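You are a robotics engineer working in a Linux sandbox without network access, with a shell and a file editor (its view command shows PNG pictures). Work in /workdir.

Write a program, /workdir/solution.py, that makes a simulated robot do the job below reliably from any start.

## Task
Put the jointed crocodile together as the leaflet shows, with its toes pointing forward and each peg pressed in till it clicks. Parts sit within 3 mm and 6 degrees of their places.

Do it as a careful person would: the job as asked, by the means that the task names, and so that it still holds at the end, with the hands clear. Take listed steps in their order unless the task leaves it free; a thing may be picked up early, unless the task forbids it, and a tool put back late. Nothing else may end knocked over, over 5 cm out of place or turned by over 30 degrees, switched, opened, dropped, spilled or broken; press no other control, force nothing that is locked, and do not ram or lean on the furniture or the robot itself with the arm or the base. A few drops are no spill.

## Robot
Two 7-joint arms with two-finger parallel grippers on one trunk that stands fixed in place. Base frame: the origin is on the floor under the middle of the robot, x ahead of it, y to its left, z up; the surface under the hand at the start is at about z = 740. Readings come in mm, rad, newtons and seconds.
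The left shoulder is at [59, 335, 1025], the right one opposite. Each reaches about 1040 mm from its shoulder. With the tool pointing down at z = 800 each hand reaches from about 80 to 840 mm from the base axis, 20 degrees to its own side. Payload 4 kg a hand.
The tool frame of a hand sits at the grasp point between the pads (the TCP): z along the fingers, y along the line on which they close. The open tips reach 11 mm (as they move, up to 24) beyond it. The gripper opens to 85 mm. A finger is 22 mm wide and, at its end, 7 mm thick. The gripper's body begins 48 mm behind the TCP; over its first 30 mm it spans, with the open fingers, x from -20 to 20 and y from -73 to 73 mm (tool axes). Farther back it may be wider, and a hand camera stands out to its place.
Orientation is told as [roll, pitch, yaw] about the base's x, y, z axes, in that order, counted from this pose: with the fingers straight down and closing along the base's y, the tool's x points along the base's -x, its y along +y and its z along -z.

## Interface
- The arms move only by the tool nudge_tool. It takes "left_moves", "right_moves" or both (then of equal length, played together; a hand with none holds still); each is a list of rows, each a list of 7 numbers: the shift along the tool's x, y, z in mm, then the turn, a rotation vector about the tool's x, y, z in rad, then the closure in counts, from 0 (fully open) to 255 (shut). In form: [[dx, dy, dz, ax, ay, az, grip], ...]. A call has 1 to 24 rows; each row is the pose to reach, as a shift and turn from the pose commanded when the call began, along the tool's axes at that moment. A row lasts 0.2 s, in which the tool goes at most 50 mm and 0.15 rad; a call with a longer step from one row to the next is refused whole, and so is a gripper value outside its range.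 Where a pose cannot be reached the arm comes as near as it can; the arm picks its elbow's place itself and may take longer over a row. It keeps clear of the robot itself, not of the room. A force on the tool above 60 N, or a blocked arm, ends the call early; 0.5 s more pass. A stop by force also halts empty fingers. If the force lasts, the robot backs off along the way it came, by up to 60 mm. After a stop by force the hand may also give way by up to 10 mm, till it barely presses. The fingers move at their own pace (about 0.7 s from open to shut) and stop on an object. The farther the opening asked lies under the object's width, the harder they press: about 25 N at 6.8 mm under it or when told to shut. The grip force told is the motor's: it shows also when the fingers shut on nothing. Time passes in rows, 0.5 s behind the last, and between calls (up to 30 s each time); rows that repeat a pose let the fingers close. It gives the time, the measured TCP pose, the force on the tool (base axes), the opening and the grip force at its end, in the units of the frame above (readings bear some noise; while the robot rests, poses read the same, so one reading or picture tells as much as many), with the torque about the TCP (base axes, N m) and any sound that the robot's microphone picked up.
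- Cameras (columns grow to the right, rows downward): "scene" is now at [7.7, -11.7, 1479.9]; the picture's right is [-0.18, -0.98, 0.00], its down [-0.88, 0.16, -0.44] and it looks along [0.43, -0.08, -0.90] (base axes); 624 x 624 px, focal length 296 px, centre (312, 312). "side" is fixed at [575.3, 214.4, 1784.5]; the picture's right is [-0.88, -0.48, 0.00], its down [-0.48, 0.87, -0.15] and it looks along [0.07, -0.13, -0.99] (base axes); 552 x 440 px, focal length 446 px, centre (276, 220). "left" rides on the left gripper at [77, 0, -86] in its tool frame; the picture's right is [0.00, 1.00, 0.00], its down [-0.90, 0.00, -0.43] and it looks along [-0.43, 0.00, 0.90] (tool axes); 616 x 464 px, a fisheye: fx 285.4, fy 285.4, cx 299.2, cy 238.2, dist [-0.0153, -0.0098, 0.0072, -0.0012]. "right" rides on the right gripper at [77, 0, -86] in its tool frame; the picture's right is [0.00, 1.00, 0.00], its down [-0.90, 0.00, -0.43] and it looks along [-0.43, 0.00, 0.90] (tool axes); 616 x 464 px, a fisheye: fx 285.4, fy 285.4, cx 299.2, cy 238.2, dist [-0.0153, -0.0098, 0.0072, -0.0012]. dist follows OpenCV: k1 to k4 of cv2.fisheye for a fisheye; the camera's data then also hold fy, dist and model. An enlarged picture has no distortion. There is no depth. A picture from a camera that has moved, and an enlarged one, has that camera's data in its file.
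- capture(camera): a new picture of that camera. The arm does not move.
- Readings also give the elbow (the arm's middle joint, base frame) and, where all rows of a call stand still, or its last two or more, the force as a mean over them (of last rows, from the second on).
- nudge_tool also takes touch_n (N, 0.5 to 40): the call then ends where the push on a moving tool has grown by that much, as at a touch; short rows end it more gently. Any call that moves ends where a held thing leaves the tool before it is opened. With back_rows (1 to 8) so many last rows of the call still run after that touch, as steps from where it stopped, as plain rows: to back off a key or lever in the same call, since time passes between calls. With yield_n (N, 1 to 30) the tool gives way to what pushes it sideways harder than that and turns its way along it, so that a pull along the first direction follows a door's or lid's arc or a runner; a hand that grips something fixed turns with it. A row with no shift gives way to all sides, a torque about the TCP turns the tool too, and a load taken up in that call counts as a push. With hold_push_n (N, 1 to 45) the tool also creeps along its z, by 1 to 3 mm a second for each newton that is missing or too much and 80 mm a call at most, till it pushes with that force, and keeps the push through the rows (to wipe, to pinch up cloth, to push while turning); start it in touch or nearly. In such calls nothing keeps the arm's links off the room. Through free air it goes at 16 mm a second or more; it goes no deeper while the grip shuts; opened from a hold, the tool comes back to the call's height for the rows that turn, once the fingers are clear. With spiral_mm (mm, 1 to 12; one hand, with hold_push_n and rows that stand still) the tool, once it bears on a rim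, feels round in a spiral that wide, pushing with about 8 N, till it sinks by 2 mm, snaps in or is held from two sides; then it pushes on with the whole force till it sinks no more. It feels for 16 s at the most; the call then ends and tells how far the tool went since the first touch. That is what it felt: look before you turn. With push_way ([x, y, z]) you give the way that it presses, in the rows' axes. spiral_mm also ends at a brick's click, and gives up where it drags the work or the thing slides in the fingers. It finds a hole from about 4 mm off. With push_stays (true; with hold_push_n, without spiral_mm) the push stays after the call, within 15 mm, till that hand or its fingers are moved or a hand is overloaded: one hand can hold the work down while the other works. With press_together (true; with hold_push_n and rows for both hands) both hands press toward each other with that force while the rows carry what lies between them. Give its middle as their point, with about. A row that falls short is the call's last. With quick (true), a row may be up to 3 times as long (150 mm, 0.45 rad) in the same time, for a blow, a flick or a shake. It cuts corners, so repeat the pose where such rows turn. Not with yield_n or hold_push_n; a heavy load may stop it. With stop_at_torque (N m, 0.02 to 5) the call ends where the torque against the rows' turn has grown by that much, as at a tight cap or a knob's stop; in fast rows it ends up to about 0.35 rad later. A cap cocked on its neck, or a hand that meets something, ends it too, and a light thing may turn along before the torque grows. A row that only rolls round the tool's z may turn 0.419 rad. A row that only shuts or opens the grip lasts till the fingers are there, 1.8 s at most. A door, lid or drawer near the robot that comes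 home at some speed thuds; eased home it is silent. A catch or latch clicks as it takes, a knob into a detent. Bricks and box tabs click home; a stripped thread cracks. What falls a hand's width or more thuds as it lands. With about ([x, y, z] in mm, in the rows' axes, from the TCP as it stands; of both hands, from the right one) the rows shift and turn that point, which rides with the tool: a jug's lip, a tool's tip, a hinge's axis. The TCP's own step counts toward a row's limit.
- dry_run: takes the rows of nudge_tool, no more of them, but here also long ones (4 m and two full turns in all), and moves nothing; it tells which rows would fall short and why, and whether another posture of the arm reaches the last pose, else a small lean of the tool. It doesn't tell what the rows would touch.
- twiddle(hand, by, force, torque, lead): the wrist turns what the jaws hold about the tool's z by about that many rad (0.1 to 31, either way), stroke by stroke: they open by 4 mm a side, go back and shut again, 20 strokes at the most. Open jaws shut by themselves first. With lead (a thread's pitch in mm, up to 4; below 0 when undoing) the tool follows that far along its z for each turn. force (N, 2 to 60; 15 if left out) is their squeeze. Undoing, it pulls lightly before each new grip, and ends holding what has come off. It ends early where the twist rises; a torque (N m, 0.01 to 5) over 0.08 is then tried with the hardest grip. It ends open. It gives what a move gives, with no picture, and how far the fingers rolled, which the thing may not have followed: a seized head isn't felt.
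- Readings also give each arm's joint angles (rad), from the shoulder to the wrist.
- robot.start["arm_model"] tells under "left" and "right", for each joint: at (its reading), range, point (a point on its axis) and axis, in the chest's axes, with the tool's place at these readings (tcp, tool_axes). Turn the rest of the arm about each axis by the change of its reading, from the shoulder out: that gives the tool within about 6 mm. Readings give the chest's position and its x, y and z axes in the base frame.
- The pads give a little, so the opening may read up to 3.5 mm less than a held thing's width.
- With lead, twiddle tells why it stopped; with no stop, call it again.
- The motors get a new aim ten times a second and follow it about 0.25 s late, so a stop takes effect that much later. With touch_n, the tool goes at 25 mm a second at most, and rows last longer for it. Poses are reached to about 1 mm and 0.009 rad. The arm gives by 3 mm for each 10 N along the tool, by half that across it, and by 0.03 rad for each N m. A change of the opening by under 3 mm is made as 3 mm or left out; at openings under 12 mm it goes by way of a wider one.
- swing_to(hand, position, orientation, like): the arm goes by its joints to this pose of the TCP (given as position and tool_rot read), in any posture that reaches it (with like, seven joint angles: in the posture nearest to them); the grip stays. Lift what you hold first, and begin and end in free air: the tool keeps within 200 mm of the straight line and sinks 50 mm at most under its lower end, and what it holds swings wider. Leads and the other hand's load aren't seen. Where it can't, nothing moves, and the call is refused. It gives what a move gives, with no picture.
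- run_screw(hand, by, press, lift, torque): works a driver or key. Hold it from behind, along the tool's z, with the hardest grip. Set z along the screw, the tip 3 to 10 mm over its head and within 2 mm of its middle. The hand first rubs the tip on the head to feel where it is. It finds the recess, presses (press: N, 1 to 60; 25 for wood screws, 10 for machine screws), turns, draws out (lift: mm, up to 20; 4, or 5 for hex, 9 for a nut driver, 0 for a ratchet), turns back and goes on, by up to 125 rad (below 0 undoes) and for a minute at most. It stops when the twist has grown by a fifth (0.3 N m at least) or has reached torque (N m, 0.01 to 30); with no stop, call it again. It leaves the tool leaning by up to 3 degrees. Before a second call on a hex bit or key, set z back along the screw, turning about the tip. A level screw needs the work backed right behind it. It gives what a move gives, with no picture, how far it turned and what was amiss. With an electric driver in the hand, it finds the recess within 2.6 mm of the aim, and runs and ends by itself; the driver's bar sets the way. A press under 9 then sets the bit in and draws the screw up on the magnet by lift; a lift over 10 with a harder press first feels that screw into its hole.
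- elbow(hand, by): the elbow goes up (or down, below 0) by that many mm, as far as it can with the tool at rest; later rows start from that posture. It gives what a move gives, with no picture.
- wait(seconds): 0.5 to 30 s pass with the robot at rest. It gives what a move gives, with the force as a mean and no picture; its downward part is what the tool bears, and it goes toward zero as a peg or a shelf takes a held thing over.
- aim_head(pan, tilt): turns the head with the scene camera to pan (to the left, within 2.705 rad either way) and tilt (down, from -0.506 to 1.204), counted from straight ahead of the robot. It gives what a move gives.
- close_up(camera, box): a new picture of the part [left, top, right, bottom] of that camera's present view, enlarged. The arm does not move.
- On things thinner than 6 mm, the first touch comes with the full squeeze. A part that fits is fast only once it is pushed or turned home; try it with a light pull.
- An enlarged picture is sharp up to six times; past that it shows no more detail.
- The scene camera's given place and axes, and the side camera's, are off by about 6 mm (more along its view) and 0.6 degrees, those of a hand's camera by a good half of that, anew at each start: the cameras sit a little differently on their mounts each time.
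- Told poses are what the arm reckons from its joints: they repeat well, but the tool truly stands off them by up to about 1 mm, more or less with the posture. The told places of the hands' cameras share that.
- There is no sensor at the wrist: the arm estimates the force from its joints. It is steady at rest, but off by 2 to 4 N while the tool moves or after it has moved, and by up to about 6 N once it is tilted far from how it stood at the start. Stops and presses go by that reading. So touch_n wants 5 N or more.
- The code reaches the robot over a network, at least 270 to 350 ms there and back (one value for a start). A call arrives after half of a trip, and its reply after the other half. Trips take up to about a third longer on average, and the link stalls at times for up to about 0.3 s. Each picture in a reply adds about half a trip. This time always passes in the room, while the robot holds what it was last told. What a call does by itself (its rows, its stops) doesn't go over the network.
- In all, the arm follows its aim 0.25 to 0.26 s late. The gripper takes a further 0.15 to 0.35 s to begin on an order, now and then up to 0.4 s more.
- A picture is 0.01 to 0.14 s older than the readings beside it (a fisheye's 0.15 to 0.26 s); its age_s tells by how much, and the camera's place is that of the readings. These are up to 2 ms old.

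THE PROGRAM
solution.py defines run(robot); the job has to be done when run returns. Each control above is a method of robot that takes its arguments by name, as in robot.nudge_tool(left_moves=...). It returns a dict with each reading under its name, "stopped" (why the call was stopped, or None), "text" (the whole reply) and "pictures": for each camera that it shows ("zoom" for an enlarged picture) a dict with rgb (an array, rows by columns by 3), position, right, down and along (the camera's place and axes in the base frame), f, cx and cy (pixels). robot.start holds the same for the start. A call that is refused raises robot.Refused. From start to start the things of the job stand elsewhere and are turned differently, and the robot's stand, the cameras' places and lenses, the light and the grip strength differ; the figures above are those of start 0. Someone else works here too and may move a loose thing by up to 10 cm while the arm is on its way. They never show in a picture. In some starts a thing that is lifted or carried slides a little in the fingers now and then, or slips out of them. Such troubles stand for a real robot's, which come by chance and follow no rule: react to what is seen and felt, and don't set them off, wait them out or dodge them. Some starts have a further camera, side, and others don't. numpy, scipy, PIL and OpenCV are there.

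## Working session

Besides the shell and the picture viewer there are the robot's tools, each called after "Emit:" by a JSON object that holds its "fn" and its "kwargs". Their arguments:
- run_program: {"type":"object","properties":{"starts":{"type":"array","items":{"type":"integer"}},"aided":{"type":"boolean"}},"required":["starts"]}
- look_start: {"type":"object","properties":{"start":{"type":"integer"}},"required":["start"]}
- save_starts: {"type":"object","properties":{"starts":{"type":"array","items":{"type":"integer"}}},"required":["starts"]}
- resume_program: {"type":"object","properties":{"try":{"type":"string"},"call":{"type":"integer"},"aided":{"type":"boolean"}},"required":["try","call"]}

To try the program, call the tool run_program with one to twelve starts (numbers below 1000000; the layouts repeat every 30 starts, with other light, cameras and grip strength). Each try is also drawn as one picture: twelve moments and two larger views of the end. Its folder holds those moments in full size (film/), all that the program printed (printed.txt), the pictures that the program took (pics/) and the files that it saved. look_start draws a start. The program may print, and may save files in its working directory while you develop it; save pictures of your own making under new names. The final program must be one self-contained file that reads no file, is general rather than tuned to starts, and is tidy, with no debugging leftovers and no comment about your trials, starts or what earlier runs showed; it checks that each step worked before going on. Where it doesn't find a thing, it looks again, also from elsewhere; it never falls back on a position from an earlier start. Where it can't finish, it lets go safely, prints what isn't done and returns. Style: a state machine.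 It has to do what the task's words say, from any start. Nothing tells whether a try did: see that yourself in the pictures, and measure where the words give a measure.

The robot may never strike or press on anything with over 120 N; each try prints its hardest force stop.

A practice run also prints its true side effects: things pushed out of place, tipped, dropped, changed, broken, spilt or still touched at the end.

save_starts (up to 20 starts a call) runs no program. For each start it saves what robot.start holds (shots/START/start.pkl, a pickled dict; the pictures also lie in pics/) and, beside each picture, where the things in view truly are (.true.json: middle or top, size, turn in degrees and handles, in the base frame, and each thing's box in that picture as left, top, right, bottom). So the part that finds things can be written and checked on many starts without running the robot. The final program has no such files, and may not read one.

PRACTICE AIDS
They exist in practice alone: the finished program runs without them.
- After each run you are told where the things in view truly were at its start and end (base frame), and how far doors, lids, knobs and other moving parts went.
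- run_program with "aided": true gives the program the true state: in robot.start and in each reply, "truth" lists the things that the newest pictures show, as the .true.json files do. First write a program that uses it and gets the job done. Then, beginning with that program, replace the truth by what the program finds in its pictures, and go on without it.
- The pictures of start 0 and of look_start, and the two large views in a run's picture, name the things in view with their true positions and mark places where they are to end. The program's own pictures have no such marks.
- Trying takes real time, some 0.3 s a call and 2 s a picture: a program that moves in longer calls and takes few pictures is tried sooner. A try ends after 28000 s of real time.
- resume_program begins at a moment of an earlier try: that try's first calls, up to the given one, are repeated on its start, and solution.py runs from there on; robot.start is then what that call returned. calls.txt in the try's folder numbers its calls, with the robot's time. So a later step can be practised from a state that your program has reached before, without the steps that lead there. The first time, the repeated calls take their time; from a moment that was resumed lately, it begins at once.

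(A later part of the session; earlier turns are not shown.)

```bash
cd /workdir; cat src/50* src/60*
```

```text
# ---------------------------------------------------------------------------
# The robot
# ---------------------------------------------------------------------------

DOWN = pose(turn=np.diag([-1.0, 1.0, -1.0]))
FULL_GAP = 85.2
WRIST_TO_TCP = 309.5
LONGEST_STRETCH = 708
LEAST_TURN = np.radians(0.5)
REST_JOINTS = {"left": [-0.43, -0.02, -0.16, 2.04, 0, 1.13, 0.03], "right": [-0.72, -0.02, -0.44, 2.04, 0, 1.13, 0.04]}


class Hitch(Exception):
    """A step that didn't work."""


class Slip(Hitch):
    """A part that has left the hand."""

    def __init__(self, part):
        super().__init__(f"the {part.kind} has slipped out of the fingers")
        self.part = part


def hand(position, heading, lean=(0, 0, 0)):
    """The tool's pose: pointing down with this heading, then leaned by this rotation vector."""
    return pose(position, lean) @ flat(0, 0, 0, heading) @ DOWN


def leaned(frame, angle):
    """The tool turned about the line on which its fingers close; above zero, its camera comes on top."""
    return frame @ pose(turn=(0, angle, 0))


def lean_of(frame):
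    axis = np.cross(-UP, frame[:3, 2])
    return unit(axis) * np.arctan2(length(axis), -frame[2, 2])


def heading_of(frame):
    return yaw_of(pose(turn=-lean_of(frame)) @ frame @ DOWN)


def camera_of(picture):
    return pose(picture["position"], np.column_stack([picture[axis] for axis in ("right", "down", "along")]))


def hand_skin(frame, gap):
    """Points on the gripper and the wrist, with the tool at this pose."""
    return apply(frame, np.vstack([gripper(round(gap)).skin, WRIST.skin]))


class Rig:
    """The robot with its latest readings."""

    def __init__(self, robot):
        self.robot = robot
        self.readings = robot.start
        self.clicked = False

    def do(self, control, **arguments):
        try:
            reply = getattr(self.robot, control)(**arguments)
        except self.robot.Refused as refusal:
            raise Hitch(f"{control} was refused: {refusal}") from None
        if "left_position" in reply:
            self.readings = reply
        self.clicked |= "heard: snap" in reply["text"]
        return reply

    def close_up(self, camera, lens, frame, point, radius):
        """An enlarged picture of a ball, from the camera with this lens and pose."""
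        local = apply(inverse(frame), point)
        off_axis = np.arctan2(length(local[:2]), local[2])
        angles = off_axis + np.array([-1, 1]) * np.arctan2(radius, length(local))
        near, far = lens["f"] * (angles if lens.get("model") == "fisheye" else np.tan(np.minimum(angles, 1.3)))
        size = np.array(lens["rgb"].shape[1::-1])
        side = int(np.clip(far - near, size[0] / 7, 0.8 * size.min()))
        centre = np.array([lens["cx"], lens["cy"]]) + (near + far) / 2 * unit(local[:2])
        corner = np.clip(centre - side / 2, 0, size - side).astype(int)
        return self.do("close_up", camera=camera, box=[*corner.tolist(), *(corner + side).tolist()])["pictures"]["zoom"]


class SceneCamera:
    """The head's camera, aimed at the table."""

    def __init__(self, rig):
        self.rig = rig
        rig.do("aim_head", pan=0, tilt=0.95)
        self.lens = rig.do("capture", camera="scene")["pictures"]["scene"]
        self.frame = camera_of(self.lens)

    def look(self, point, radius):
        return View(self.rig.close_up("scene", self.lens, self.frame, point, radius), self.frame)


class Arm:
    """One arm with its gripper and camera, and the thing that it holds."""

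    def __init__(self, rig, side):
        self.rig = rig
        self.side = side
        self.sign = 1 if side == "left" else -1
        self.shoulder = np.array(rig.readings["chest position"]) + (59, 335 * self.sign, 0)
        self.rest = hand((320, 400 * self.sign, 1000), np.pi + 0.24 * self.sign)
        self.height_error = 0.0
        self.lens = rig.readings["pictures"][side]
        self.mount = inverse(self.frame) @ camera_of(self.lens)
        self.calibrated = False
        self.closure = 0
        self.load = self.grip = self.load_width = None

    def reading(self, name):
        return np.array(self.rig.readings[f"{self.side}_{name}"], float)

    @property
    def frame(self):
        turn = Rotation.from_euler("xyz", self.reading("tool_rot")).as_matrix()
        return pose(self.reading("position") - UP * self.height_error, turn) @ DOWN

    @property
    def gap(self):
        return float(self.reading("finger_gap"))

    def stretch(self, frame):
        """From the shoulder to the wrist, with the tool at this pose."""
        return apply(frame, (0, 0, -WRIST_TO_TCP)) - self.shoulder

    def reaches(self, frame):
        stretch = self.stretch(frame)
        return 250 < length(stretch) < LONGEST_STRETCH and frame[:3, 2] @ unit(stretch * LEVEL) > -0.35

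    def bearing(self, point):
        x, y, _ = point - self.shoulder
        return np.arctan2(y, x)

    def span(self, points):
        return length((points - self.shoulder) * LEVEL)

    def roll(self, frame):
        """About how far the wrist is rolled from the middle of its range, up to whole turns."""
        return wrap(heading_of(frame) - self.bearing(frame[:3, 3]) - np.pi)

    def route(self, targets, pace):
        """Row by row through these poses, each turn the way that the wrist's range allows."""
        joints = self.reading("joint angles")
        start, roll, frames = self.frame, -self.sign * (joints[4] + joints[6]), []
        roll += wrap(self.roll(start) - roll)
        for end in targets:
            shift, lean = end[:3, 3] - start[:3, 3], lean_of(end) - lean_of(start)
            swing = wrap(heading_of(end) - heading_of(start))
            roll += swing - wrap(self.bearing(end[:3, 3]) - self.bearing(start[:3, 3]))
            if abs(roll) > 3.5 and (abs(swing) > 0.3 or length(shift * LEVEL) > 50):
                swing, roll = swing + wrap(roll) - roll, wrap(roll)
            count = int(max(length(shift) / pace, np.hypot(swing, length(lean)) / 0.13)) + 1
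            frames += [hand(start[:3, 3] + share * shift, heading_of(start) + share * swing,
                            lean_of(start) + share * lean) for share in np.arange(1, count + 1) / count]
            start = end
        return frames

    def play(self, frames, **options):
        """Runs these poses as the rows of one call, and checks that the load is still held. Tells whether it touched."""
        steps = inverse(self.frame) @ np.array(frames)
        rows = [[*step[:3, 3].tolist(), *turn_of(step).tolist(), self.closure] for step in steps]
        reply = self.rig.do("nudge_tool", **{f"{self.side}_moves": rows}, **options)
        stopped = reply["stopped"] or ""
        if self.load:
            self.load.frame = self.frame @ self.grip
            if "left the tool" in stopped or self.gap < self.load_width - 3:
                part, self.load = self.load, None
                raise Slip(part)
        if "out of reach" in reply["text"]:
            raise Hitch(f"the {self.side} arm fell short")
        touched = "as much as was asked" in stopped
        if stopped and not touched and "left the tool" not in stopped:
            raise Hitch(f"the {self.side} arm was {stopped}")
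        return touched

    def whole_steps(self, target):
        """The pose nearest to the target that the motors' steps of 1 mm and half a degree give."""
        now = self.frame
        turn = np.round(turn_of(target @ inverse(now)) / LEAST_TURN) * LEAST_TURN
        return pose(now[:3, 3] + np.round(target[:3, 3] - now[:3, 3]), pose(turn=turn)[:3, :3] @ now[:3, :3])

    def move(self, *targets, pace=15):
        frames = self.route([self.whole_steps(target) for target in targets], pace)
        for first in range(0, len(frames), 24):
            self.play(frames[first:first + 24])

    def settle(self, target):
        """Moves to a pose and takes up what is left of the way."""
        for _ in range(3):
            if np.allclose(self.whole_steps(target), self.frame, atol=1e-4):
                break
            self.move(target)

    def aim(self, target, point):
        """Like settle, but gives up a little heading where that brings this point of the load nearer its place."""
        local = apply(self.grip, point)
        goal = apply(target, local)
        choices = []
        for steps in range(-3, 4):
            frame = self.whole_steps(flat(*goal, steps * LEAST_TURN) @ pose(-goal) @ target)
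            choices.append((length((apply(frame, local) - goal) * LEVEL) + 0.04 * abs(steps), frame))
        self.settle(min(choices, key=lambda choice: choice[0])[1])

    def lift(self, height):
        self.move(raised(self.frame, height))

    def shift(self, step):
        """Shifts the motors' aim, which is ahead of the tool while it presses on something."""
        self.play([pose(step * share) @ self.frame for share in (0.3, 0.6, 1, 1)])

    def feel(self, way, force=6):
        """Moves slowly by this shift, or till it touches something. Tells how much of the way is left."""
        start, way = self.frame, np.round(way)
        count = min(int(length(way) / 1.5) + 1, 24)
        touched = self.play([pose(way * (row + 1) / count) @ start for row in range(count)], touch_n=force)
        left = (start[:3, 3] + way - self.frame[:3, 3]) @ unit(way)
        if left > 1.5 and not touched:
            self.shift(-np.round(left * unit(way)))
        return left

    def lower(self, height, beyond=0):
        """Feels its way down to this height of the TCP, and this far beyond. Tells whether it got to the height."""
        return any(self.feel(UP * (height - beyond - self.frame[2, 3]), force) < beyond + 3 for force in (6, 9))

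    def push(self, most):
        """Presses down, harder and harder up to this force or till just after a click, and keeps
        the yielding arm from straying sideways. Backs off and tells how low the TCP came."""
        start, idle = self.frame, self.reading("contact_force")
        lead, step = np.zeros(3), -3 * UP
        for _ in range(14):
            last = self.rig.clicked
            self.shift(step)
            lead += step
            force = self.reading("contact_force") - idle
            if last or force[2] > most:
                break
            stray = (self.frame - start)[:3, 3] - 0.4 * force
            down = -5 if force[2] < 30 else -3
            step = np.round(((lead - stray) * (lead[2] + down) / lead[2] - lead) * LEVEL) + down * UP
        lowest = self.frame[2, 3]
        self.shift(10 * UP - lead)
        return lowest

    def set_gap(self, gap):
        self.closure = int(np.clip(round((FULL_GAP - gap) * 3), 0, 255))
        self.play([self.frame])

    def squeeze(self, width):
        """Shuts the fingers on something of this width, and checks that it is there."""
        self.set_gap(width - 14)
        if not max(width - 9, 2) < self.gap < width + 5:
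            raise Hitch(f"the {self.side} hand shut to {self.gap:.0f} mm, not to {width:.0f}")
        self.load_width = self.gap

    def hold(self, thing):
        """Notes how a thing sits in the hand."""
        self.load, self.grip = thing, inverse(self.frame) @ thing.frame

    def placing(self, frame):
        """The tool's pose that puts the load at this pose."""
        return frame @ inverse(self.grip)

    def release(self, room):
        self.load = None
        self.set_gap(max(self.gap + room, 14))

    def look(self, point, radius):
        camera = self.frame @ self.mount
        picture = self.rig.close_up(self.side, self.lens, camera, point, radius)
        return View(picture, camera, [Thing("gripper", self.frame, gripper(round(self.gap)))])

    @property
    def parked(self):
        return length(self.frame[:3, 3] - self.rest[:3, 3]) < 20

    def untangle(self):
        """Gives the parked arm its usual posture back."""
        joints = REST_JOINTS[self.side]
        if np.abs(wrap(self.reading("joint angles") - joints)).max() > 0.6:
            angles = Rotation.from_matrix((self.rest @ DOWN)[:3, :3]).as_euler("xyz")
            with suppress(Hitch):
                self.rig.do("swing_to", hand=self.side, position=self.rest[:3, 3].tolist(),
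                            orientation=angles.tolist(), like=joints)


# ---------------------------------------------------------------------------
# The table and what lies on it
# ---------------------------------------------------------------------------

PIECES = ["head", "chest", "hip", "upper tail", "tail tip"]
LEGS = {"right leg": 1, "left leg": -1}
KIT = Counter(PIECES + 2 * list(LEGS) + 4 * ["peg"])
TILES = [np.array([x, y, TABLE_TOP]) for x in (620, 370, 870) for y in (-120, 120, -360, 360)]
CELL = 4
GRID = np.array([[(x, y, TABLE_TOP) for y in range(-700, 700, CELL)] for x in range(100, 1200, CELL)])


def disc(diameter):
    return cv2.getStructuringElement(cv2.MORPH_ELLIPSE, (diameter // CELL | 1,) * 2)


def prism(name, cells, bottom, top):
    """A thing that covers the convex hull of these cells of GRID."""
    hull = cv2.approxPolyDP(cv2.convexHull(GRID[cells][:, :2].astype(np.float32)), 2, True)[:, 0]
    return Thing(name, np.eye(4), Shape("other", [posts(bottom, *[(x, y, top) for x, y in hull])]))


def distance_to(things, points):
    """How far these points are from the things, as seen from above."""
    def cells(spots):
        return (spots - GRID[0, 0])[..., :2] / CELL

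    taken = np.zeros(GRID.shape[:2], np.uint8)
    fill(taken, [cells(apply(thing.frame, solid))[:, ::-1] for thing in things for solid in thing.shape.solids])
    index = np.clip(cells(points).round().astype(int), 0, np.array(taken.shape) - 1)
    return CELL * np.minimum(cv2.distanceTransform(1 - taken, cv2.DIST_L2, 5), 1000)[index[..., 0], index[..., 1]]


def hinge(piece):
    """The point on the table under a piece's rear hole."""
    return apply(piece.frame, (PITCH[piece.kind], 0, 0))


def hole_offset(front, piece):
    return length((piece.frame[:3, 3] - hinge(front)) * LEVEL)


def socket(piece, leg_kind):
    """The pose of a leg of this kind in the piece."""
    return piece.frame @ pose((SOCKET_X[piece.kind], LEGS[leg_kind] * SOCKET_Y, 0))


def seated(leg, piece):
    place = socket(piece, leg.kind)
    return length(leg.middle - leg.at(place).middle) < 2.5 and near(leg.frame, place, 2.5, 4.5)


def pinned(piece):
    """The pose of a peg that is home in the piece's front hole."""
    return raised(piece.frame, LUG_TOP) @ inverse(PEG_AXIS)


class Crocodile:
    """The parts that have been put together: pieces and pegs from the head on, and legs by their sockets."""

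    def __init__(self):
        self.pieces, self.pegs, self.legs = [], [], {}
        self.pegs_home = 0

    @property
    def parts(self):
        return self.pieces + self.pegs + list(self.legs.values())

    @property
    def awaits_peg(self):
        return len(self.pieces) > len(self.pegs) + 1

    def empty_sockets(self):
        return [place for place in product(self.pieces[1:3], LEGS) if place not in self.legs]

    def next_kinds(self):
        """The kinds of part that the leaflet's next step takes."""
        if self.awaits_peg:
            return ["peg"]
        return PIECES[len(self.pieces):][:1] or [kind for _, kind in self.empty_sockets()]

    def detach(self, part):
        """Counts a part as loose again. Tells whether it can be loose: it can't if a peg holds it."""
        if self.pegs and part in self.pieces[:len(self.pegs) + 1] + self.pegs[:self.pegs_home]:
            return False
        if part in self.pieces:
            del self.pieces[self.pieces.index(part):]
        self.pegs = [peg for peg in self.pegs if peg is not part]
        self.legs = {place: leg for place, leg in self.legs.items() if leg is not part}
        return True

    def update(self):
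        """Lets the pegs and legs follow their pieces."""
        for peg, piece in zip(self.pegs, self.pieces[1:]):
            peg.frame = pinned(piece)
        for place, leg in self.legs.items():
            leg.frame = socket(*place)

    def axis(self):
        """The head's pose if the pieces lay straight, on the line that is nearest to them."""
        points = np.array([point * LEVEL for piece in self.pieces for point in (piece.middle, piece.frame[:3, 3])])
        centre = points.mean(0)
        way = np.linalg.svd(points - centre)[2][0]
        way *= np.sign(way @ (centre - points[0]))
        x, y, _ = centre + way * (way @ (points[1] - centre))
        return flat(x, y, TABLE_TOP, np.arctan2(way[1], way[0]))

    def handles(self):
        """The snout, the pegs and the tail: where fingertips take each, and its width there."""
        pegs = [(apply(piece.frame, (0, 0, LUG_TOP + 3)), 2 * PEG_RADIUS) for piece in self.pieces[1:]]
        return [(apply(self.pieces[0].frame, (-80, 0, 3)), 25), *pegs, (apply(self.pieces[-1].frame, (55, 0, 3)), 21)]

    def bend(self):
        """The largest angle between two pieces, in degrees."""
        return max(np.degrees(angle_between(one.frame, two.frame)) for one, two in product(self.pieces, repeat=2))

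    def sway(self):
        """How far the pieces stray from the line of the head."""
        return max(abs(apply(inverse(self.pieces[0].frame), piece.middle)[1]) for piece in self.pieces)


class Bench:
    """The table top, the parts whose places on it are known, and all other things as low or tall blocks."""

    def __init__(self):
        self.parts = []
        self.crocodile = Crocodile()
        self.last_lost = TILES[0]
        self.overview = self.top = None
        self.low, self.tall = [], []

    def loose(self):
        return [part for part in self.parts if part not in self.crocodile.parts]

    def missing(self):
        return KIT - Counter(part.kind for part in self.parts)

    def forget(self, part):
        if self.crocodile.detach(part):
            self.parts.remove(part)
            self.last_lost = part.middle

    def around(self, point, reach):
        """The parts that may be within reach of a point."""
        return [part for part in self.parts if length(part.middle - point) < part.shape.radius + reach]

    def beside(self, thing, room=25):
        return [part for part in self.around(thing.middle, thing.shape.radius + room) if part is not thing]

    def inland(self, points):
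        """How far these points are from the table's edge; below zero beyond it."""
        return -self.top.distance(points)

    def tiles(self):
        return [spot for spot in TILES if self.inland(spot) > -150]

    def chart(self):
        """Finds the table top in the overview, and on it whatever isn't a known part."""
        pixels = self.overview.project(GRID).astype(np.float32)
        bare, known = (cv2.remap(image.astype(np.float32), pixels, None, cv2.INTER_LINEAR) > 0.5
                       for image in (surfaces(self.overview)["table"], self.overview.mask(self.parts)))
        bare = cv2.morphologyEx(np.uint8(bare), cv2.MORPH_CLOSE, disc(12)) | cv2.dilate(np.uint8(known), disc(20))
        _, labels, sizes, _ = cv2.connectedComponentsWithStats(cv2.morphologyEx(bare, cv2.MORPH_OPEN, disc(60)))
        if len(sizes) < 2:
            raise Hitch("the table isn't seen")
        self.top = prism("table", labels == 1 + sizes[1:, -1].argmax(), 0, 2 * TABLE_TOP)
        covered = np.uint8((self.inland(GRID) > 12) & (bare == 0))
        count, labels = cv2.connectedComponents(cv2.morphologyEx(covered, cv2.MORPH_OPEN, disc(20)))
        breadth = 2 * CELL * cv2.distanceTransform(covered, cv2.DIST_L2, 3)
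        things = [labels == label for label in range(1, count)]
        self.low = [prism("low", cells, TABLE_TOP, TABLE_TOP + 25) for cells in things if breadth[cells].max() < 75]
        self.tall = [prism("tall", cells, TABLE_TOP, TABLE_TOP + 300) for cells in things if breadth[cells].max() >= 75]

    def suspects(self, view, centre):
        """The spots in a view where a missing part may be, each with the missing kinds of its wood."""
        found = []
        for wood in sorted({SHAPES[kind].wood for kind in self.missing()}):
            kinds = [kind for kind in self.missing() if SHAPES[kind].wood == wood]
            spots = blobs(view, kinds, [part for part in self.parts if part.shape.wood == wood])
            found += [(spot, kinds) for spot in spots if length(spot - centre) < 170 and self.inland(spot) > -25]
        return sorted(found, key=lambda suspect: length(suspect[0] - centre))

    def collect(self, view, centre):
        """Adds the missing parts that this view shows lying upright."""
        found = []
        for spot, kinds in self.suspects(view, centre):
            alike = [kind for kind in SHAPES if SHAPES[kind].wood == SHAPES[kinds[0]].wood]
            found.append(recognize(view, alike, self.parts, spot))
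        for score, part in sorted(found, key=score_of, reverse=True):
            if score > 0.58 and part.kind in self.missing() and clearance(part.skin, self.parts, 1) > -4:
                self.parts.append(part)

    def in_place(self, part):
        """Whether the overview shows a part's wood where the part should be."""
        likeness, found = seek(self.overview, part, 10, [0])
        return likeness > 0.33 and length(found.middle - part.middle) < 5

    def measure(self, view, part, reach=30, least=0.5):
        """Fits a part to a view, seeking it within reach if need be. Tells whether it is there."""
        support, found = refine([view], settled(part), self.beside(part), ON_TABLE)
        if support < 0.7:
            _, guess = seek(view, settled(part), reach)
            support, found = max((support, found), refine([view], guess, self.beside(part), ON_TABLE), key=score_of)
        if support > least:
            part.frame = found.frame
        return support > least
```

```bash
cd /workdir; cat src/70* src/80*
```

```text
# ---------------------------------------------------------------------------
# Choosing grasps, places and ways
# ---------------------------------------------------------------------------

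CRUISE = 46
FINGER_ROOM = 10
LEANS = np.radians([0, 15, 30, 40, 50, 62, -18, -35])

# The grasp with which a part is put in its place: x, y and height of the point between
# the fingertips, the tool's heading in degrees, and the part's width there.
PLACING_GRASPS = {
    "head": (-15, 0, 5, 0, 46),
    "chest": (28, 0, 5, 0, 56),
    "hip": (22, 0, 5, 0, 56),
    "upper tail": (26, 0, 5, 0, 43),
    "tail tip": (34, 0, 4, 0, 28),
    "right leg": (-1.5, 35.5, 2, 69.4, 39),
    "left leg": (-1.5, -35.5, 2, -69.4, 39),
    "peg": (-14, 0, 2, 180, 6),
}

# The room that building takes, about the head's pose.
SITE = Shape("other", [whole(posts(-50, (-102, 22, 99), (-40, 50, 99), (215, 46, 99), (285, 16, 99))),
                       whole(posts(-50, (-12, 88, 99), (120, 88, 99)))])


class Grasp:
    """A way to hold a part: the tool's pose in the part's axes, the width between the pads, and a cost."""

    def __init__(self, part, tips, width, effort=0):
        self.part, self.width, self.effort = part, width, effort
        self.local = inverse(part.frame) @ tips @ pose((0, 0, -tip_reach(width)))
        self.opening = min(width + FINGER_ROOM, FULL_GAP)

    @property
    def tool(self):
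        return self.part.frame @ self.local


def placing_grasps(part):
    *spot, heading, width = PLACING_GRASPS[part.kind]
    return [Grasp(part, part.frame @ hand(spot, np.radians(heading)), width)] if part.upright else []


def righting(part, grip):
    """The least tilt that leaning the tool can give a part with this pose in the hand, and the tool's pose for it."""
    return min(((part.at(leaned(DOWN, lean) @ grip).tilt, leaned(DOWN, lean)) for lean in LEANS), key=score_of)


def pinch(points):
    """For a part's points in the fingertips' axes: its least and greatest y between the pads,
    and its slant, which tells how readily it would turn or be squeezed out."""
    outside = np.maximum(np.abs(points[:, 0]) - 11, points[:, 2])
    held, close = points[outside < 0], points[outside < 4, 1]
    if len(held) < 20:
        return 0, 0, np.inf
    low, high = held[:, 1].min(), held[:, 1].max()
    one, two = held[held[:, 1] < low + 0.7, ::2], held[held[:, 1] > high - 0.7, ::2]
    apart = length(np.maximum(one.min(0) - two.max(0), two.min(0) - one.max(0)).clip(0))
    return low, high, max(apart / (high - low + 1), (low - close.min()) / 4, (close.max() - high) / 4)


def other_grasps(part):
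    """All firm grasps with the fingers closing level. Those that let the part be set upright cost least."""
    skin, grasps = part.skin, []
    ways = product(np.arange(48) * np.pi / 24, LEANS, np.linspace(-0.6, 0.6, 7), (2,) if part.upright else (2, 10))
    for heading, lean, along, height in ways:
        height += skin[:, 2].min() + 11 * abs(np.sin(lean))
        tips = hand((*part.middle[:2], height), heading) @ pose((along * part.shape.radius + 8 * np.sin(lean), 0, 0))
        tips = leaned(tips, lean)
        low, high, slant = pinch(apply(inverse(tips), skin))
        if slant < 0.26 and 5 < high - low < 79:
            tilt, _ = righting(part, inverse(tips) @ part.frame)
            effort = 3 * abs(lean) + 8 * slant + 2 * abs(along) + (high - low) / 60 + 12 * tilt
            grasps.append(Grasp(part, tips @ pose((0, (low + high) / 2, 0)), high - low, effort))
    return grasps


def crowding(bench, tool, gap):
    """A cost for how near the hand at this pose comes to things."""
    skin = hand_skin(tool, gap)
    beside, headroom = clearance(skin, bench.parts + bench.low, 4), clearance(skin, bench.tall, 30)
    grounded = skin[:, 2].min() < TABLE_TOP
    return 0.75 * (4 - beside) + 20 * (beside < -0.5) + (30 - headroom) / 5 + 100 * (headroom < 5 or grounded)


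def best_grasp(bench, arms, grasps, tried=()):
    """The cheapest of these grasps, as its cost, the arm and the grasp. Like ones that were tried cost more."""
    best = (100, None, None)
    for grasp, arm in product(sorted(grasps, key=lambda grasp: grasp.effort), arms):
        tool = grasp.tool
        cost = grasp.effort + max(length(arm.stretch(tool)) - 500, 0) / 150
        if cost < best[0] and arm.reaches(tool) and arm.reaches(raised(tool, CRUISE)):
            cost += 3 * sum(near(tool, old, 20, 20) for old in tried) + crowding(bench, tool, grasp.opening)
            best = min(best, (cost, arm, grasp), key=score_of)
    return best


def shortfall(distances, wanted):
    return np.maximum(wanted - distances, 0)


def best_site(bench, arms):
    """The head's pose: in reach of both hands, clear of edges and obstacles, with few parts in the way."""
    spots = GRID[50:150:4, 115:235:4].reshape(-1, 3)
    border = block(np.arange(-102, 290, 14), np.arange(-88, 89, 11), [5])
    border = border[np.abs(SITE.distance(border) + 4) < 7]
    hands = np.array([(-50, 0, 5), (30, 55, 5), (30, -55, 5), (82, 55, 5), (82, -55, 5), (215, 0, 5)])
    choices = []
    for yaw in np.arange(24) * np.pi / 12:
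        turn = flat(0, 0, 0, yaw)
        edge, work = (spots[:, None] + apply(turn, points) for points in (border, hands))
        cost = (shortfall(bench.inland(edge), 35) / 8 + shortfall(distance_to(bench.low + bench.tall, edge), 10) / 2).max(1)
        cost += shortfall(bench.inland(work), 130).mean(1) / 15 + shortfall(distance_to(bench.tall, work), 135).max(1) / 8
        for arm in arms:
            cost += shortfall(-arm.span(work), -670).max(1) / 8
        for part in bench.parts:
            if part.kind != "head":
                middle = apply(inverse(turn), part.middle - spots)
                cost += np.clip((0.8 * part.shape.radius - SITE.distance(middle)) / 12, 0, 1)
        choices.append((cost.min(), flat(*spots[cost.argmin()], yaw)))
    return min(choices, key=score_of)[1]


def free_spot(bench, site, arm):
    """The tool's pose that sets the arm's load down off the site, as upright as can be, and easy to take again."""
    part, radius = arm.load, arm.load.shape.radius
    spots = GRID[40:180:4, 60:290:4].reshape(-1, 3)
    costs = (length((spots - part.middle) * LEVEL) / 150 + shortfall(bench.inland(spots), radius + 65) / 5
             + shortfall(distance_to(bench.parts + bench.low, spots), radius + 32) / 6
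             + shortfall(distance_to([Thing("site", site, SITE)], spots), radius + 12) / 2
             + shortfall(distance_to(bench.tall, spots), 140) / 8
             + shortfall(-arm.span(spots), -665) / 4 + shortfall(arm.span(spots), 380) / 20)
    _, stance = righting(part, arm.grip)
    best = (np.inf, None)
    for index, spin in product(np.argsort(costs)[:150:3], (0, 1, -1, 2, -2, 3)):
        cost = costs[index] + abs(spin) / 3
        if cost < best[0]:
            tool = flat(0, 0, 0, heading_of(arm.frame) + spin) @ stance
            load = part.at(tool @ arm.grip)
            lowest = min(load.skin[:, 2].min(), hand_skin(tool, arm.gap)[:, 2].min() - 1)
            tool = pose(spots[index] - (*load.middle[:2], lowest)) @ tool
            cost += crowding(bench, tool, arm.gap + FINGER_ROOM) + 50 * (not arm.reaches(tool))
            if again := placing_grasps(part.at(tool @ arm.grip)):
                cost += min(best_grasp(bench, [arm], again)[0], 12)
            best = min(best, (cost, tool), key=score_of)
    return best[1]


def detour(bench, arm, target):
    """Poses up to the target by which the load passes over bare table as far as it can."""
    spots = GRID[30:190:14, 40:310:14].reshape(-1, 3)
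    spots = spots[(bench.inland(spots) > 50) & (np.abs(arm.span(spots) - 490) < 190)]
    spots = np.vstack([arm.frame[:3, 3], target[:3, 3], spots]) * LEVEL
    legs = spots[None] - spots[:, None]
    points = spots[:, None, None] + legs[:, :, None] * np.linspace(0.02, 0.98, 20)[:, None]
    room = np.minimum(distance_to(bench.parts + bench.low, points), bench.inland(points + TABLE_TOP * UP) - 50)
    risk = np.clip((0.8 * arm.load.shape.radius + 25 - room) / 25, 0, 2) + shortfall(distance_to(bench.tall, points), 140) / 20
    _, before = dijkstra(length(legs) * (1 + 3 * risk.mean(2)) + 25, indices=1, return_predecessors=True)
    path = [0]
    while path[-1] != 1:
        path.append(before[path[-1]])
    way = np.cumsum(length(np.diff(spots[path], axis=0)))
    straight = arm.route([target], 5)
    frames = [straight[int(share * (len(straight) - 1))] for share in way[:-1] / max(way[-1], 1)]
    return [pose(spot - frame[:3, 3] * LEVEL) @ frame for spot, frame in zip(spots[path[1:]], frames)] + [target]


def meeting_point(bench):
    """Where the hands pass a peg: before the robot's middle, over as bare a stretch of table as there is."""
    spots = GRID[85:120:3, 150:201:3].reshape(-1, 3)
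    cost = (shortfall(distance_to(bench.parts + bench.low, spots), 70) + shortfall(bench.inland(spots), 180)
            + shortfall(distance_to(bench.tall, spots), 160) * 2 + np.abs(spots[:, 1]) / 10)
    return spots[cost.argmin()] + 55 * UP


def viewpoint(bench, arms, point, height, headings):
    """The cost, the arm and the tool's pose for a look at a point, from above or else aslant."""
    choices = []
    for arm, lean in product(arms, (0, 0.35, 0.7)):
        outward = np.cross(unit((point - arm.shoulder) * LEVEL), UP) * lean
        for heading in headings or arm.bearing(point) + np.pi + np.array([0, 1.5, -1.5, 3]):
            tool = hand((*point[:2], TABLE_TOP), heading, outward) @ pose((0, 0, -height / np.cos(lean)))
            cost = abs(arm.roll(tool)) / 3 + 8 * lean + arm.span(point) / 300 + arm.parked + 100 * (not arm.reaches(tool))
            choices.append((cost + crowding(bench, tool, FULL_GAP), arm, tool))
    return min(choices, key=score_of)


# ---------------------------------------------------------------------------
# What the two arms do on the bench
# ---------------------------------------------------------------------------

PEG_TIP = (-PEG_SHAFT, 0, PEG_RADIUS)
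KNOB = (0, 0, 11)


class Crew:
    """The two arms and the bench. Each method either does its step or raises a Hitch."""

    def __init__(self, rig, bench):
        self.rig = rig
        self.bench = bench
        self.arms = [Arm(rig, side) for side in ("left", "right")]

    def other(self, arm):
        return next(other for other in self.arms if other is not arm)

    # Getting about

    def rise(self, arm):
        """Goes straight up till hand and load pass over the parts."""
        skins = [hand_skin(arm.frame, arm.gap)] + ([arm.load.skin] if arm.load else [])
        height = TABLE_TOP + CRUISE - np.vstack(skins)[:, 2].min()
        if height > 4:
            arm.lift(height)

    def travel(self, arm, target):
        """Takes a hand to a pose over the parts, by a way that keeps clear of tall things."""
        def headroom(way):
            skins = [hand_skin(frame, arm.gap)[::3] for frame in arm.route(way, 40)]
            return clearance(np.vstack(skins), self.bench.tall, 25) // 3

        if not (self.other(arm).parked or self.other(arm).load):
            self.park(self.other(arm))
        self.rise(arm)
        first, last = (pose(-130 * unit(frame[:3, 3] * LEVEL)) @ frame for frame in (arm.frame, target))
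        ways = [detour(self.bench, arm, target)] if arm.load else []
        ways += [[target], [last, target], [first, target], [first, last, target]]
        arm.move(*max(ways, key=headroom), pace=28 if arm.load else 45)

    def park(self, *arms):
        """Takes hands up and aside, out of the scene camera's view of the table."""
        for arm in sorted(arms, key=lambda arm: arm.parked):
            if not arm.parked:
                self.rise(arm)
                back = pose(-min(130, length(arm.frame[:2, 3]) / 5) * unit(arm.frame[:3, 3] * LEVEL)) @ arm.frame
                arm.move(at_height(back, max(back[2, 3], 870)), arm.rest, pace=45)
                arm.untangle()

    def hover(self, point, height, arms=None, headings=None):
        """Brings a hand's camera over a point. Gives that arm, or None if none gets there."""
        cost, arm, tool = viewpoint(self.bench, arms or self.arms, point, height, headings)
        if cost > 50:
            return None
        self.travel(arm, tool)
        if arm.gap < 80:
            arm.set_gap(FULL_GAP)
        return arm

    # Looking

    def sees(self, arm, part, least=0.5):
        """Measures a part with a hand's camera. Tells whether it is there, and forgets it if it isn't."""
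        seen = any(self.bench.measure(arm.look(part.middle, part.shape.radius + margin), part, least=least)
                   for margin in (15, 50))
        if not seen:
            self.bench.forget(part)
        return seen

    def locate(self, arm, *parts):
        for part in parts:
            if not self.sees(arm, part):
                raise Hitch(f"the {part.kind} isn't where it was")

    def identify(self, spot, kinds):
        """Looks at a spot from three sides, and adds the part of these kinds that lies there, if any."""
        arm = self.hover(spot, 100)
        if not arm:
            return
        heading, radius = heading_of(arm.frame), SHAPES[kinds[0]].radius + 35
        views = [arm.look(spot, radius)]
        for turn in (1.5, -1.5, 3):
            if len(views) < 3 and self.hover(spot, 100, [arm], [heading + turn]):
                views.append(arm.look(spot, radius))
        if len(views) > 1:
            score, part = study(views, kinds, self.bench.around(spot, radius + 25), spot)
            if score > 0.58:
                self.bench.parts.append(part)

    def check_load(self, arm, view):
        """Measures anew how the load sits in the hand."""
        slack = PEG_IN_HAND if arm.load.kind == "peg" else IN_HAND
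        support, found = refine([view], arm.load, self.bench.beside(arm.load, 60), slack)
        if support < 0.5:
            raise Hitch(f"the {arm.load.kind} has slid in the fingers")
        arm.load.frame = found.frame
        arm.hold(arm.load)

    def compare(self, arm, piece):
        """Measures the load and the piece that it goes to, in one picture."""
        radius = (length(piece.middle - arm.load.middle) + piece.shape.radius + arm.load.shape.radius) / 2
        view = arm.look((piece.middle + arm.load.middle) / 2, radius)
        self.check_load(arm, view)
        view.blockers.append(arm.load)
        if not self.bench.measure(view, piece):
            self.locate(arm, piece)

    # Calibrating

    def touch_table(self, arm):
        """Learns the table's height as this arm reckons it."""
        spot = meeting_point(self.bench)
        contact = TABLE_TOP + tip_reach(0)
        self.travel(arm, hand((*spot[:2], contact + CRUISE), arm.bearing(spot) + np.pi))
        arm.set_gap(0)
        arm.lower(contact + 5, beyond=20)
        error = arm.frame[2, 3] - contact
        self.rise(arm)
        if abs(error) > 8:
            raise Hitch(f"the {arm.side} hand didn't feel the table where it should be")
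        arm.height_error += error

    def calibrate(self, arm):
        """Finds how the hand's camera truly sits, from five views of one part."""
        stands = [(-1.6, (20, 0), 80), (-0.8, (50, 50), 150), (0, (30, -30), 65), (0.8, (50, 0), 150), (1.6, (20, 20), 75)]
        choices = []
        for part in self.bench.parts:
            tools = [hand((*part.middle[:2], TABLE_TOP + height), arm.bearing(part.middle) + np.pi + turn)
                     @ pose((-x, -y, 0)) for turn, (x, y), height in stands]
            cost = sum(100 * (not arm.reaches(tool)) + crowding(self.bench, tool, FULL_GAP) for tool in tools)
            choices.append((cost + arm.span(part.middle) / 200 + 200 / part.shape.radius, part, tools))
        _, part, tools = min(choices, key=score_of)
        sightings, guess = [], part
        arm.set_gap(FULL_GAP)
        for tool in tools:
            self.travel(arm, tool)
            view = arm.look(guess.middle, part.shape.radius + (15 if sightings else 35))
            _, sought = seek(view, guess, 35)
            support, found = refine([view], sought, [], LOOSE_FIT, (6, 3, 1.5, 0.8))
            if support > 0.6:
                sightings.append((view, found))
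                guess = sought
        fix, discord = hand_eye(sightings, guess) if len(sightings) > 3 else (None, np.inf)
        if discord > 0.7:
            self.bench.forget(part)
            raise Hitch(f"the {arm.side} camera's views of the {part.kind} don't agree")
        arm.mount = arm.mount @ fix
        arm.calibrated = True

    # Handling

    def pick(self, arm, grasp):
        """Takes a part up, and notes how it sits in the hand."""
        part = grasp.part
        self.travel(arm, raised(grasp.tool, CRUISE))
        arm.set_gap(grasp.opening)
        self.locate(arm, part)
        if length((grasp.tool - arm.frame)[:2, 3]) > 12:
            raise Hitch(f"the {part.kind} has moved")
        arm.settle(raised(grasp.tool, 27))
        try:
            if not arm.lower(grasp.tool[2, 3]):
                raise Hitch(f"the fingers met something on their way down to the {part.kind}")
            arm.squeeze(grasp.width)
            self.bench.measure(arm.look(part.middle, part.shape.radius + 15), part, reach=8)
        finally:
            self.bench.forget(part)
        arm.hold(part)
        self.rise(arm)

    def let_go(self, arm, room=FINGER_ROOM):
        self.bench.parts.append(arm.load)
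        arm.release(room)
        self.rise(arm)

    def set_down(self, arm, tool):
        """Puts the load on the table, with the tool at this pose. Tells whether it is then seen there."""
        part = arm.load
        self.travel(arm, raised(tool, CRUISE))
        arm.settle(raised(tool, 27))
        if not arm.lower(tool[2, 3] + 11, beyond=17):
            raise Hitch(f"something is under the {part.kind}")
        self.let_go(arm)
        return self.sees(arm, part, 0.6)

    def clear(self, site):
        """Sets down what the hands still hold, and parks them."""
        for arm in sorted(self.arms, key=lambda arm: arm.load is not None):
            if part := arm.load:
                self.rise(arm)
                self.set_down(arm, free_spot(self.bench, site, arm))
                if part in self.bench.parts:
                    self.bench.forget(part)
            elif not arm.parked:
                arm.release(FINGER_ROOM)
            self.park(arm)

    # Building

    def join(self, arm, front, yaw):
        """Slides the load's upper lug over the lower lug of the piece in front."""
        piece = arm.load

        def behind(distance):
            return arm.placing(flat(*hinge(front), yaw) @ pose((distance, 0, 0)))

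        self.travel(arm, raised(behind(16), CRUISE))
        self.compare(arm, front)
        arm.settle(raised(behind(16), 27))
        if not arm.lower(behind(16)[2, 3] + 2, beyond=8):
            raise Hitch(f"something is under the {piece.kind}")
        piece.frame = at_height(piece.frame, TABLE_TOP)
        arm.hold(piece)
        arm.lift(1)
        self.compare(arm, front)
        arm.settle(at_height(behind(15), arm.frame[2, 3]))
        for _ in range(3):
            arm.feel((behind(0) - arm.frame)[:3, 3] * LEVEL)
            self.compare(arm, front)
            if hole_offset(front, piece) < 0.8:
                break
        arm.lift(-1)
        self.let_go(arm)
        self.locate(arm, front, piece)
        if hole_offset(front, piece) > 1.6:
            raise Hitch(f"the {piece.kind}'s hole isn't over the one below")

    def hand_over(self, giver):
        """Passes a peg that is held by its shaft to the other hand, which takes its head from above."""
        taker, peg = self.other(giver), giver.load
        slant = hand((0, 0, 0), giver.sign * np.pi / 2, (-giver.sign * np.pi / 4, 0, 0))
        offer = pose(meeting_point(self.bench) - (slant @ giver.grip @ PEG_AXIS)[:3, 3]) @ slant
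        self.travel(giver, hand(offer[:3, 3] + 15 * UP, heading_of(offer)))
        giver.move(offer)
        self.check_load(giver, giver.look(peg.middle, 35))
        axis = peg.frame @ PEG_AXIS
        inward = -axis[:3, 2]
        ahead = unit(np.array([1, 0, 0]) - inward * inward[0])
        hold = pose(apply(axis, (0, 0, 2 + tip_reach(13))), np.column_stack([ahead, np.cross(inward, ahead), inward]))
        taker.set_gap(27)
        self.travel(taker, hold @ pose((0, 0, -100)))
        taker.settle(hold @ pose((0, 0, -30)))
        try:
            if taker.feel((hold - taker.frame)[:3, 3], 8) > 3:
                raise Hitch("the hands touched before the peg was reached")
            taker.squeeze(2 * PEG_RADIUS)
        except Hitch:
            self.withdraw(taker)
            raise
        taker.hold(peg)
        self.withdraw(giver)
        taker.move(hand(taker.frame[:3, 3] + 25 * UP, heading_of(taker.frame)))
        return taker

    def withdraw(self, arm):
        """Opens a hand and backs it away from the other one."""
        arm.release(14)
        arm.move(arm.frame @ pose((0, 0, -30)), raised(arm.frame @ pose((0, 0, -110)), -20))
        self.park(arm)

    def insert(self, arm, front, piece):
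        """Stands the peg in the piece's front hole, with a new look and a new try where it meets the rim."""
        def over(height, heading):
            tool = hand((0, 0, 0), heading)
            tool = pose(turn=np.cross((tool @ arm.grip)[:3, 0], UP)) @ tool
            return pose(piece.frame[:3, 3] + UP * (LUG_TOP + height) - apply(tool @ arm.grip, PEG_TIP)) @ tool

        heading = min(yaw_of(piece.frame) + np.array([-0.5, 0.5]) * np.pi,
                      key=lambda way: crowding(self.bench, over(25, way), 13) + abs(arm.roll(over(25, way))) / 3)
        for offset in (0, 1.5, -1.5):
            self.travel(arm, over(25, heading) @ pose((-30, 0, 0)))
            self.compare(arm, piece)
            self.locate(arm, front)
            if hole_offset(front, piece) > 2.5:
                self.bench.crocodile.detach(piece)
                raise Hitch(f"the {piece.kind}'s hole is no longer over the one below")
            arm.settle(over(4, heading))
            self.locate(arm, piece)
            arm.settle(over(4, heading) @ pose((offset, 0, 0)))
            if any(arm.feel(UP * (over(-17, heading) - arm.frame)[2, 3], force) < 9 for force in (10, 14)):
                return self.let_go(arm, 12)
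        raise Hitch("the peg missed its hole")

    def press(self, arm, peg, piece):
        """Presses a peg that stands in the piece with shut fingers. Tells whether it is then home."""
        home = TABLE_TOP + LUG_TOP + PEG_HEAD + tip_reach(0)
        arm.set_gap(0)
        arm.settle(hand((*piece.frame[:2, 3], home + 20), heading_of(arm.frame)))
        arm.feel(-UP * 28)
        if arm.frame[2, 3] < home - 5:
            self.bench.forget(peg)
            raise Hitch(f"no peg stands in the {piece.kind}")
        return arm.push(47) < home + 1.5 or self.rig.clicked

    def add_leg(self, arm, piece):
        """Lowers the leg's knob into its socket, with a new look and a new try where it meets the rim."""
        leg = arm.load

        def over(height, offset=0):
            return arm.placing(socket(piece, leg.kind) @ pose((offset, 0, height)))

        self.travel(arm, over(CRUISE))
        self.compare(arm, piece)
        for offset in (0, 0, 0.5, -0.5):
            arm.settle(over(22))
            self.compare(arm, piece)
            arm.aim(over(22, offset), KNOB)
            if arm.feel(-UP * 27) < 8:
                self.let_go(arm, 8)
                return self.locate(arm, piece, leg)
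            arm.lift(TABLE_TOP + 22 - leg.frame[2, 3])
        raise Hitch(f"the {leg.kind} didn't go into its socket")

    def centre(self, arm, line, handle, width):
        """Shuts the fingers across this line on a handle of the crocodile, which brings it onto the line."""
        x, y, z = apply(inverse(line), handle)
        heading = min((0, np.pi), key=lambda way: abs(wrap(yaw_of(line) + way - heading_of(arm.frame))))
        tool = line @ hand((x, y - np.clip(y, -20, 20), z + tip_reach(width)), heading)
        self.travel(arm, at_height(tool, TABLE_TOP + CRUISE + tip_reach(width)))
        arm.set_gap(width + 2 * min(abs(y), 20) + 14)
        choices = [arm.whole_steps(tool @ pose((slide, 0, 0))) for slide in (0, 1, -1, 2, -2, 3, -3)]
        tool = min(choices, key=lambda choice: round(abs((inverse(tool) @ choice)[1, 3]) / 0.2))
        arm.settle(at_height(tool, arm.frame[2, 3]))
        if not arm.lower(tool[2, 3]):
            raise Hitch("the fingers met something on their way down to the crocodile")
        arm.squeeze(width)
        arm.release(12)
```

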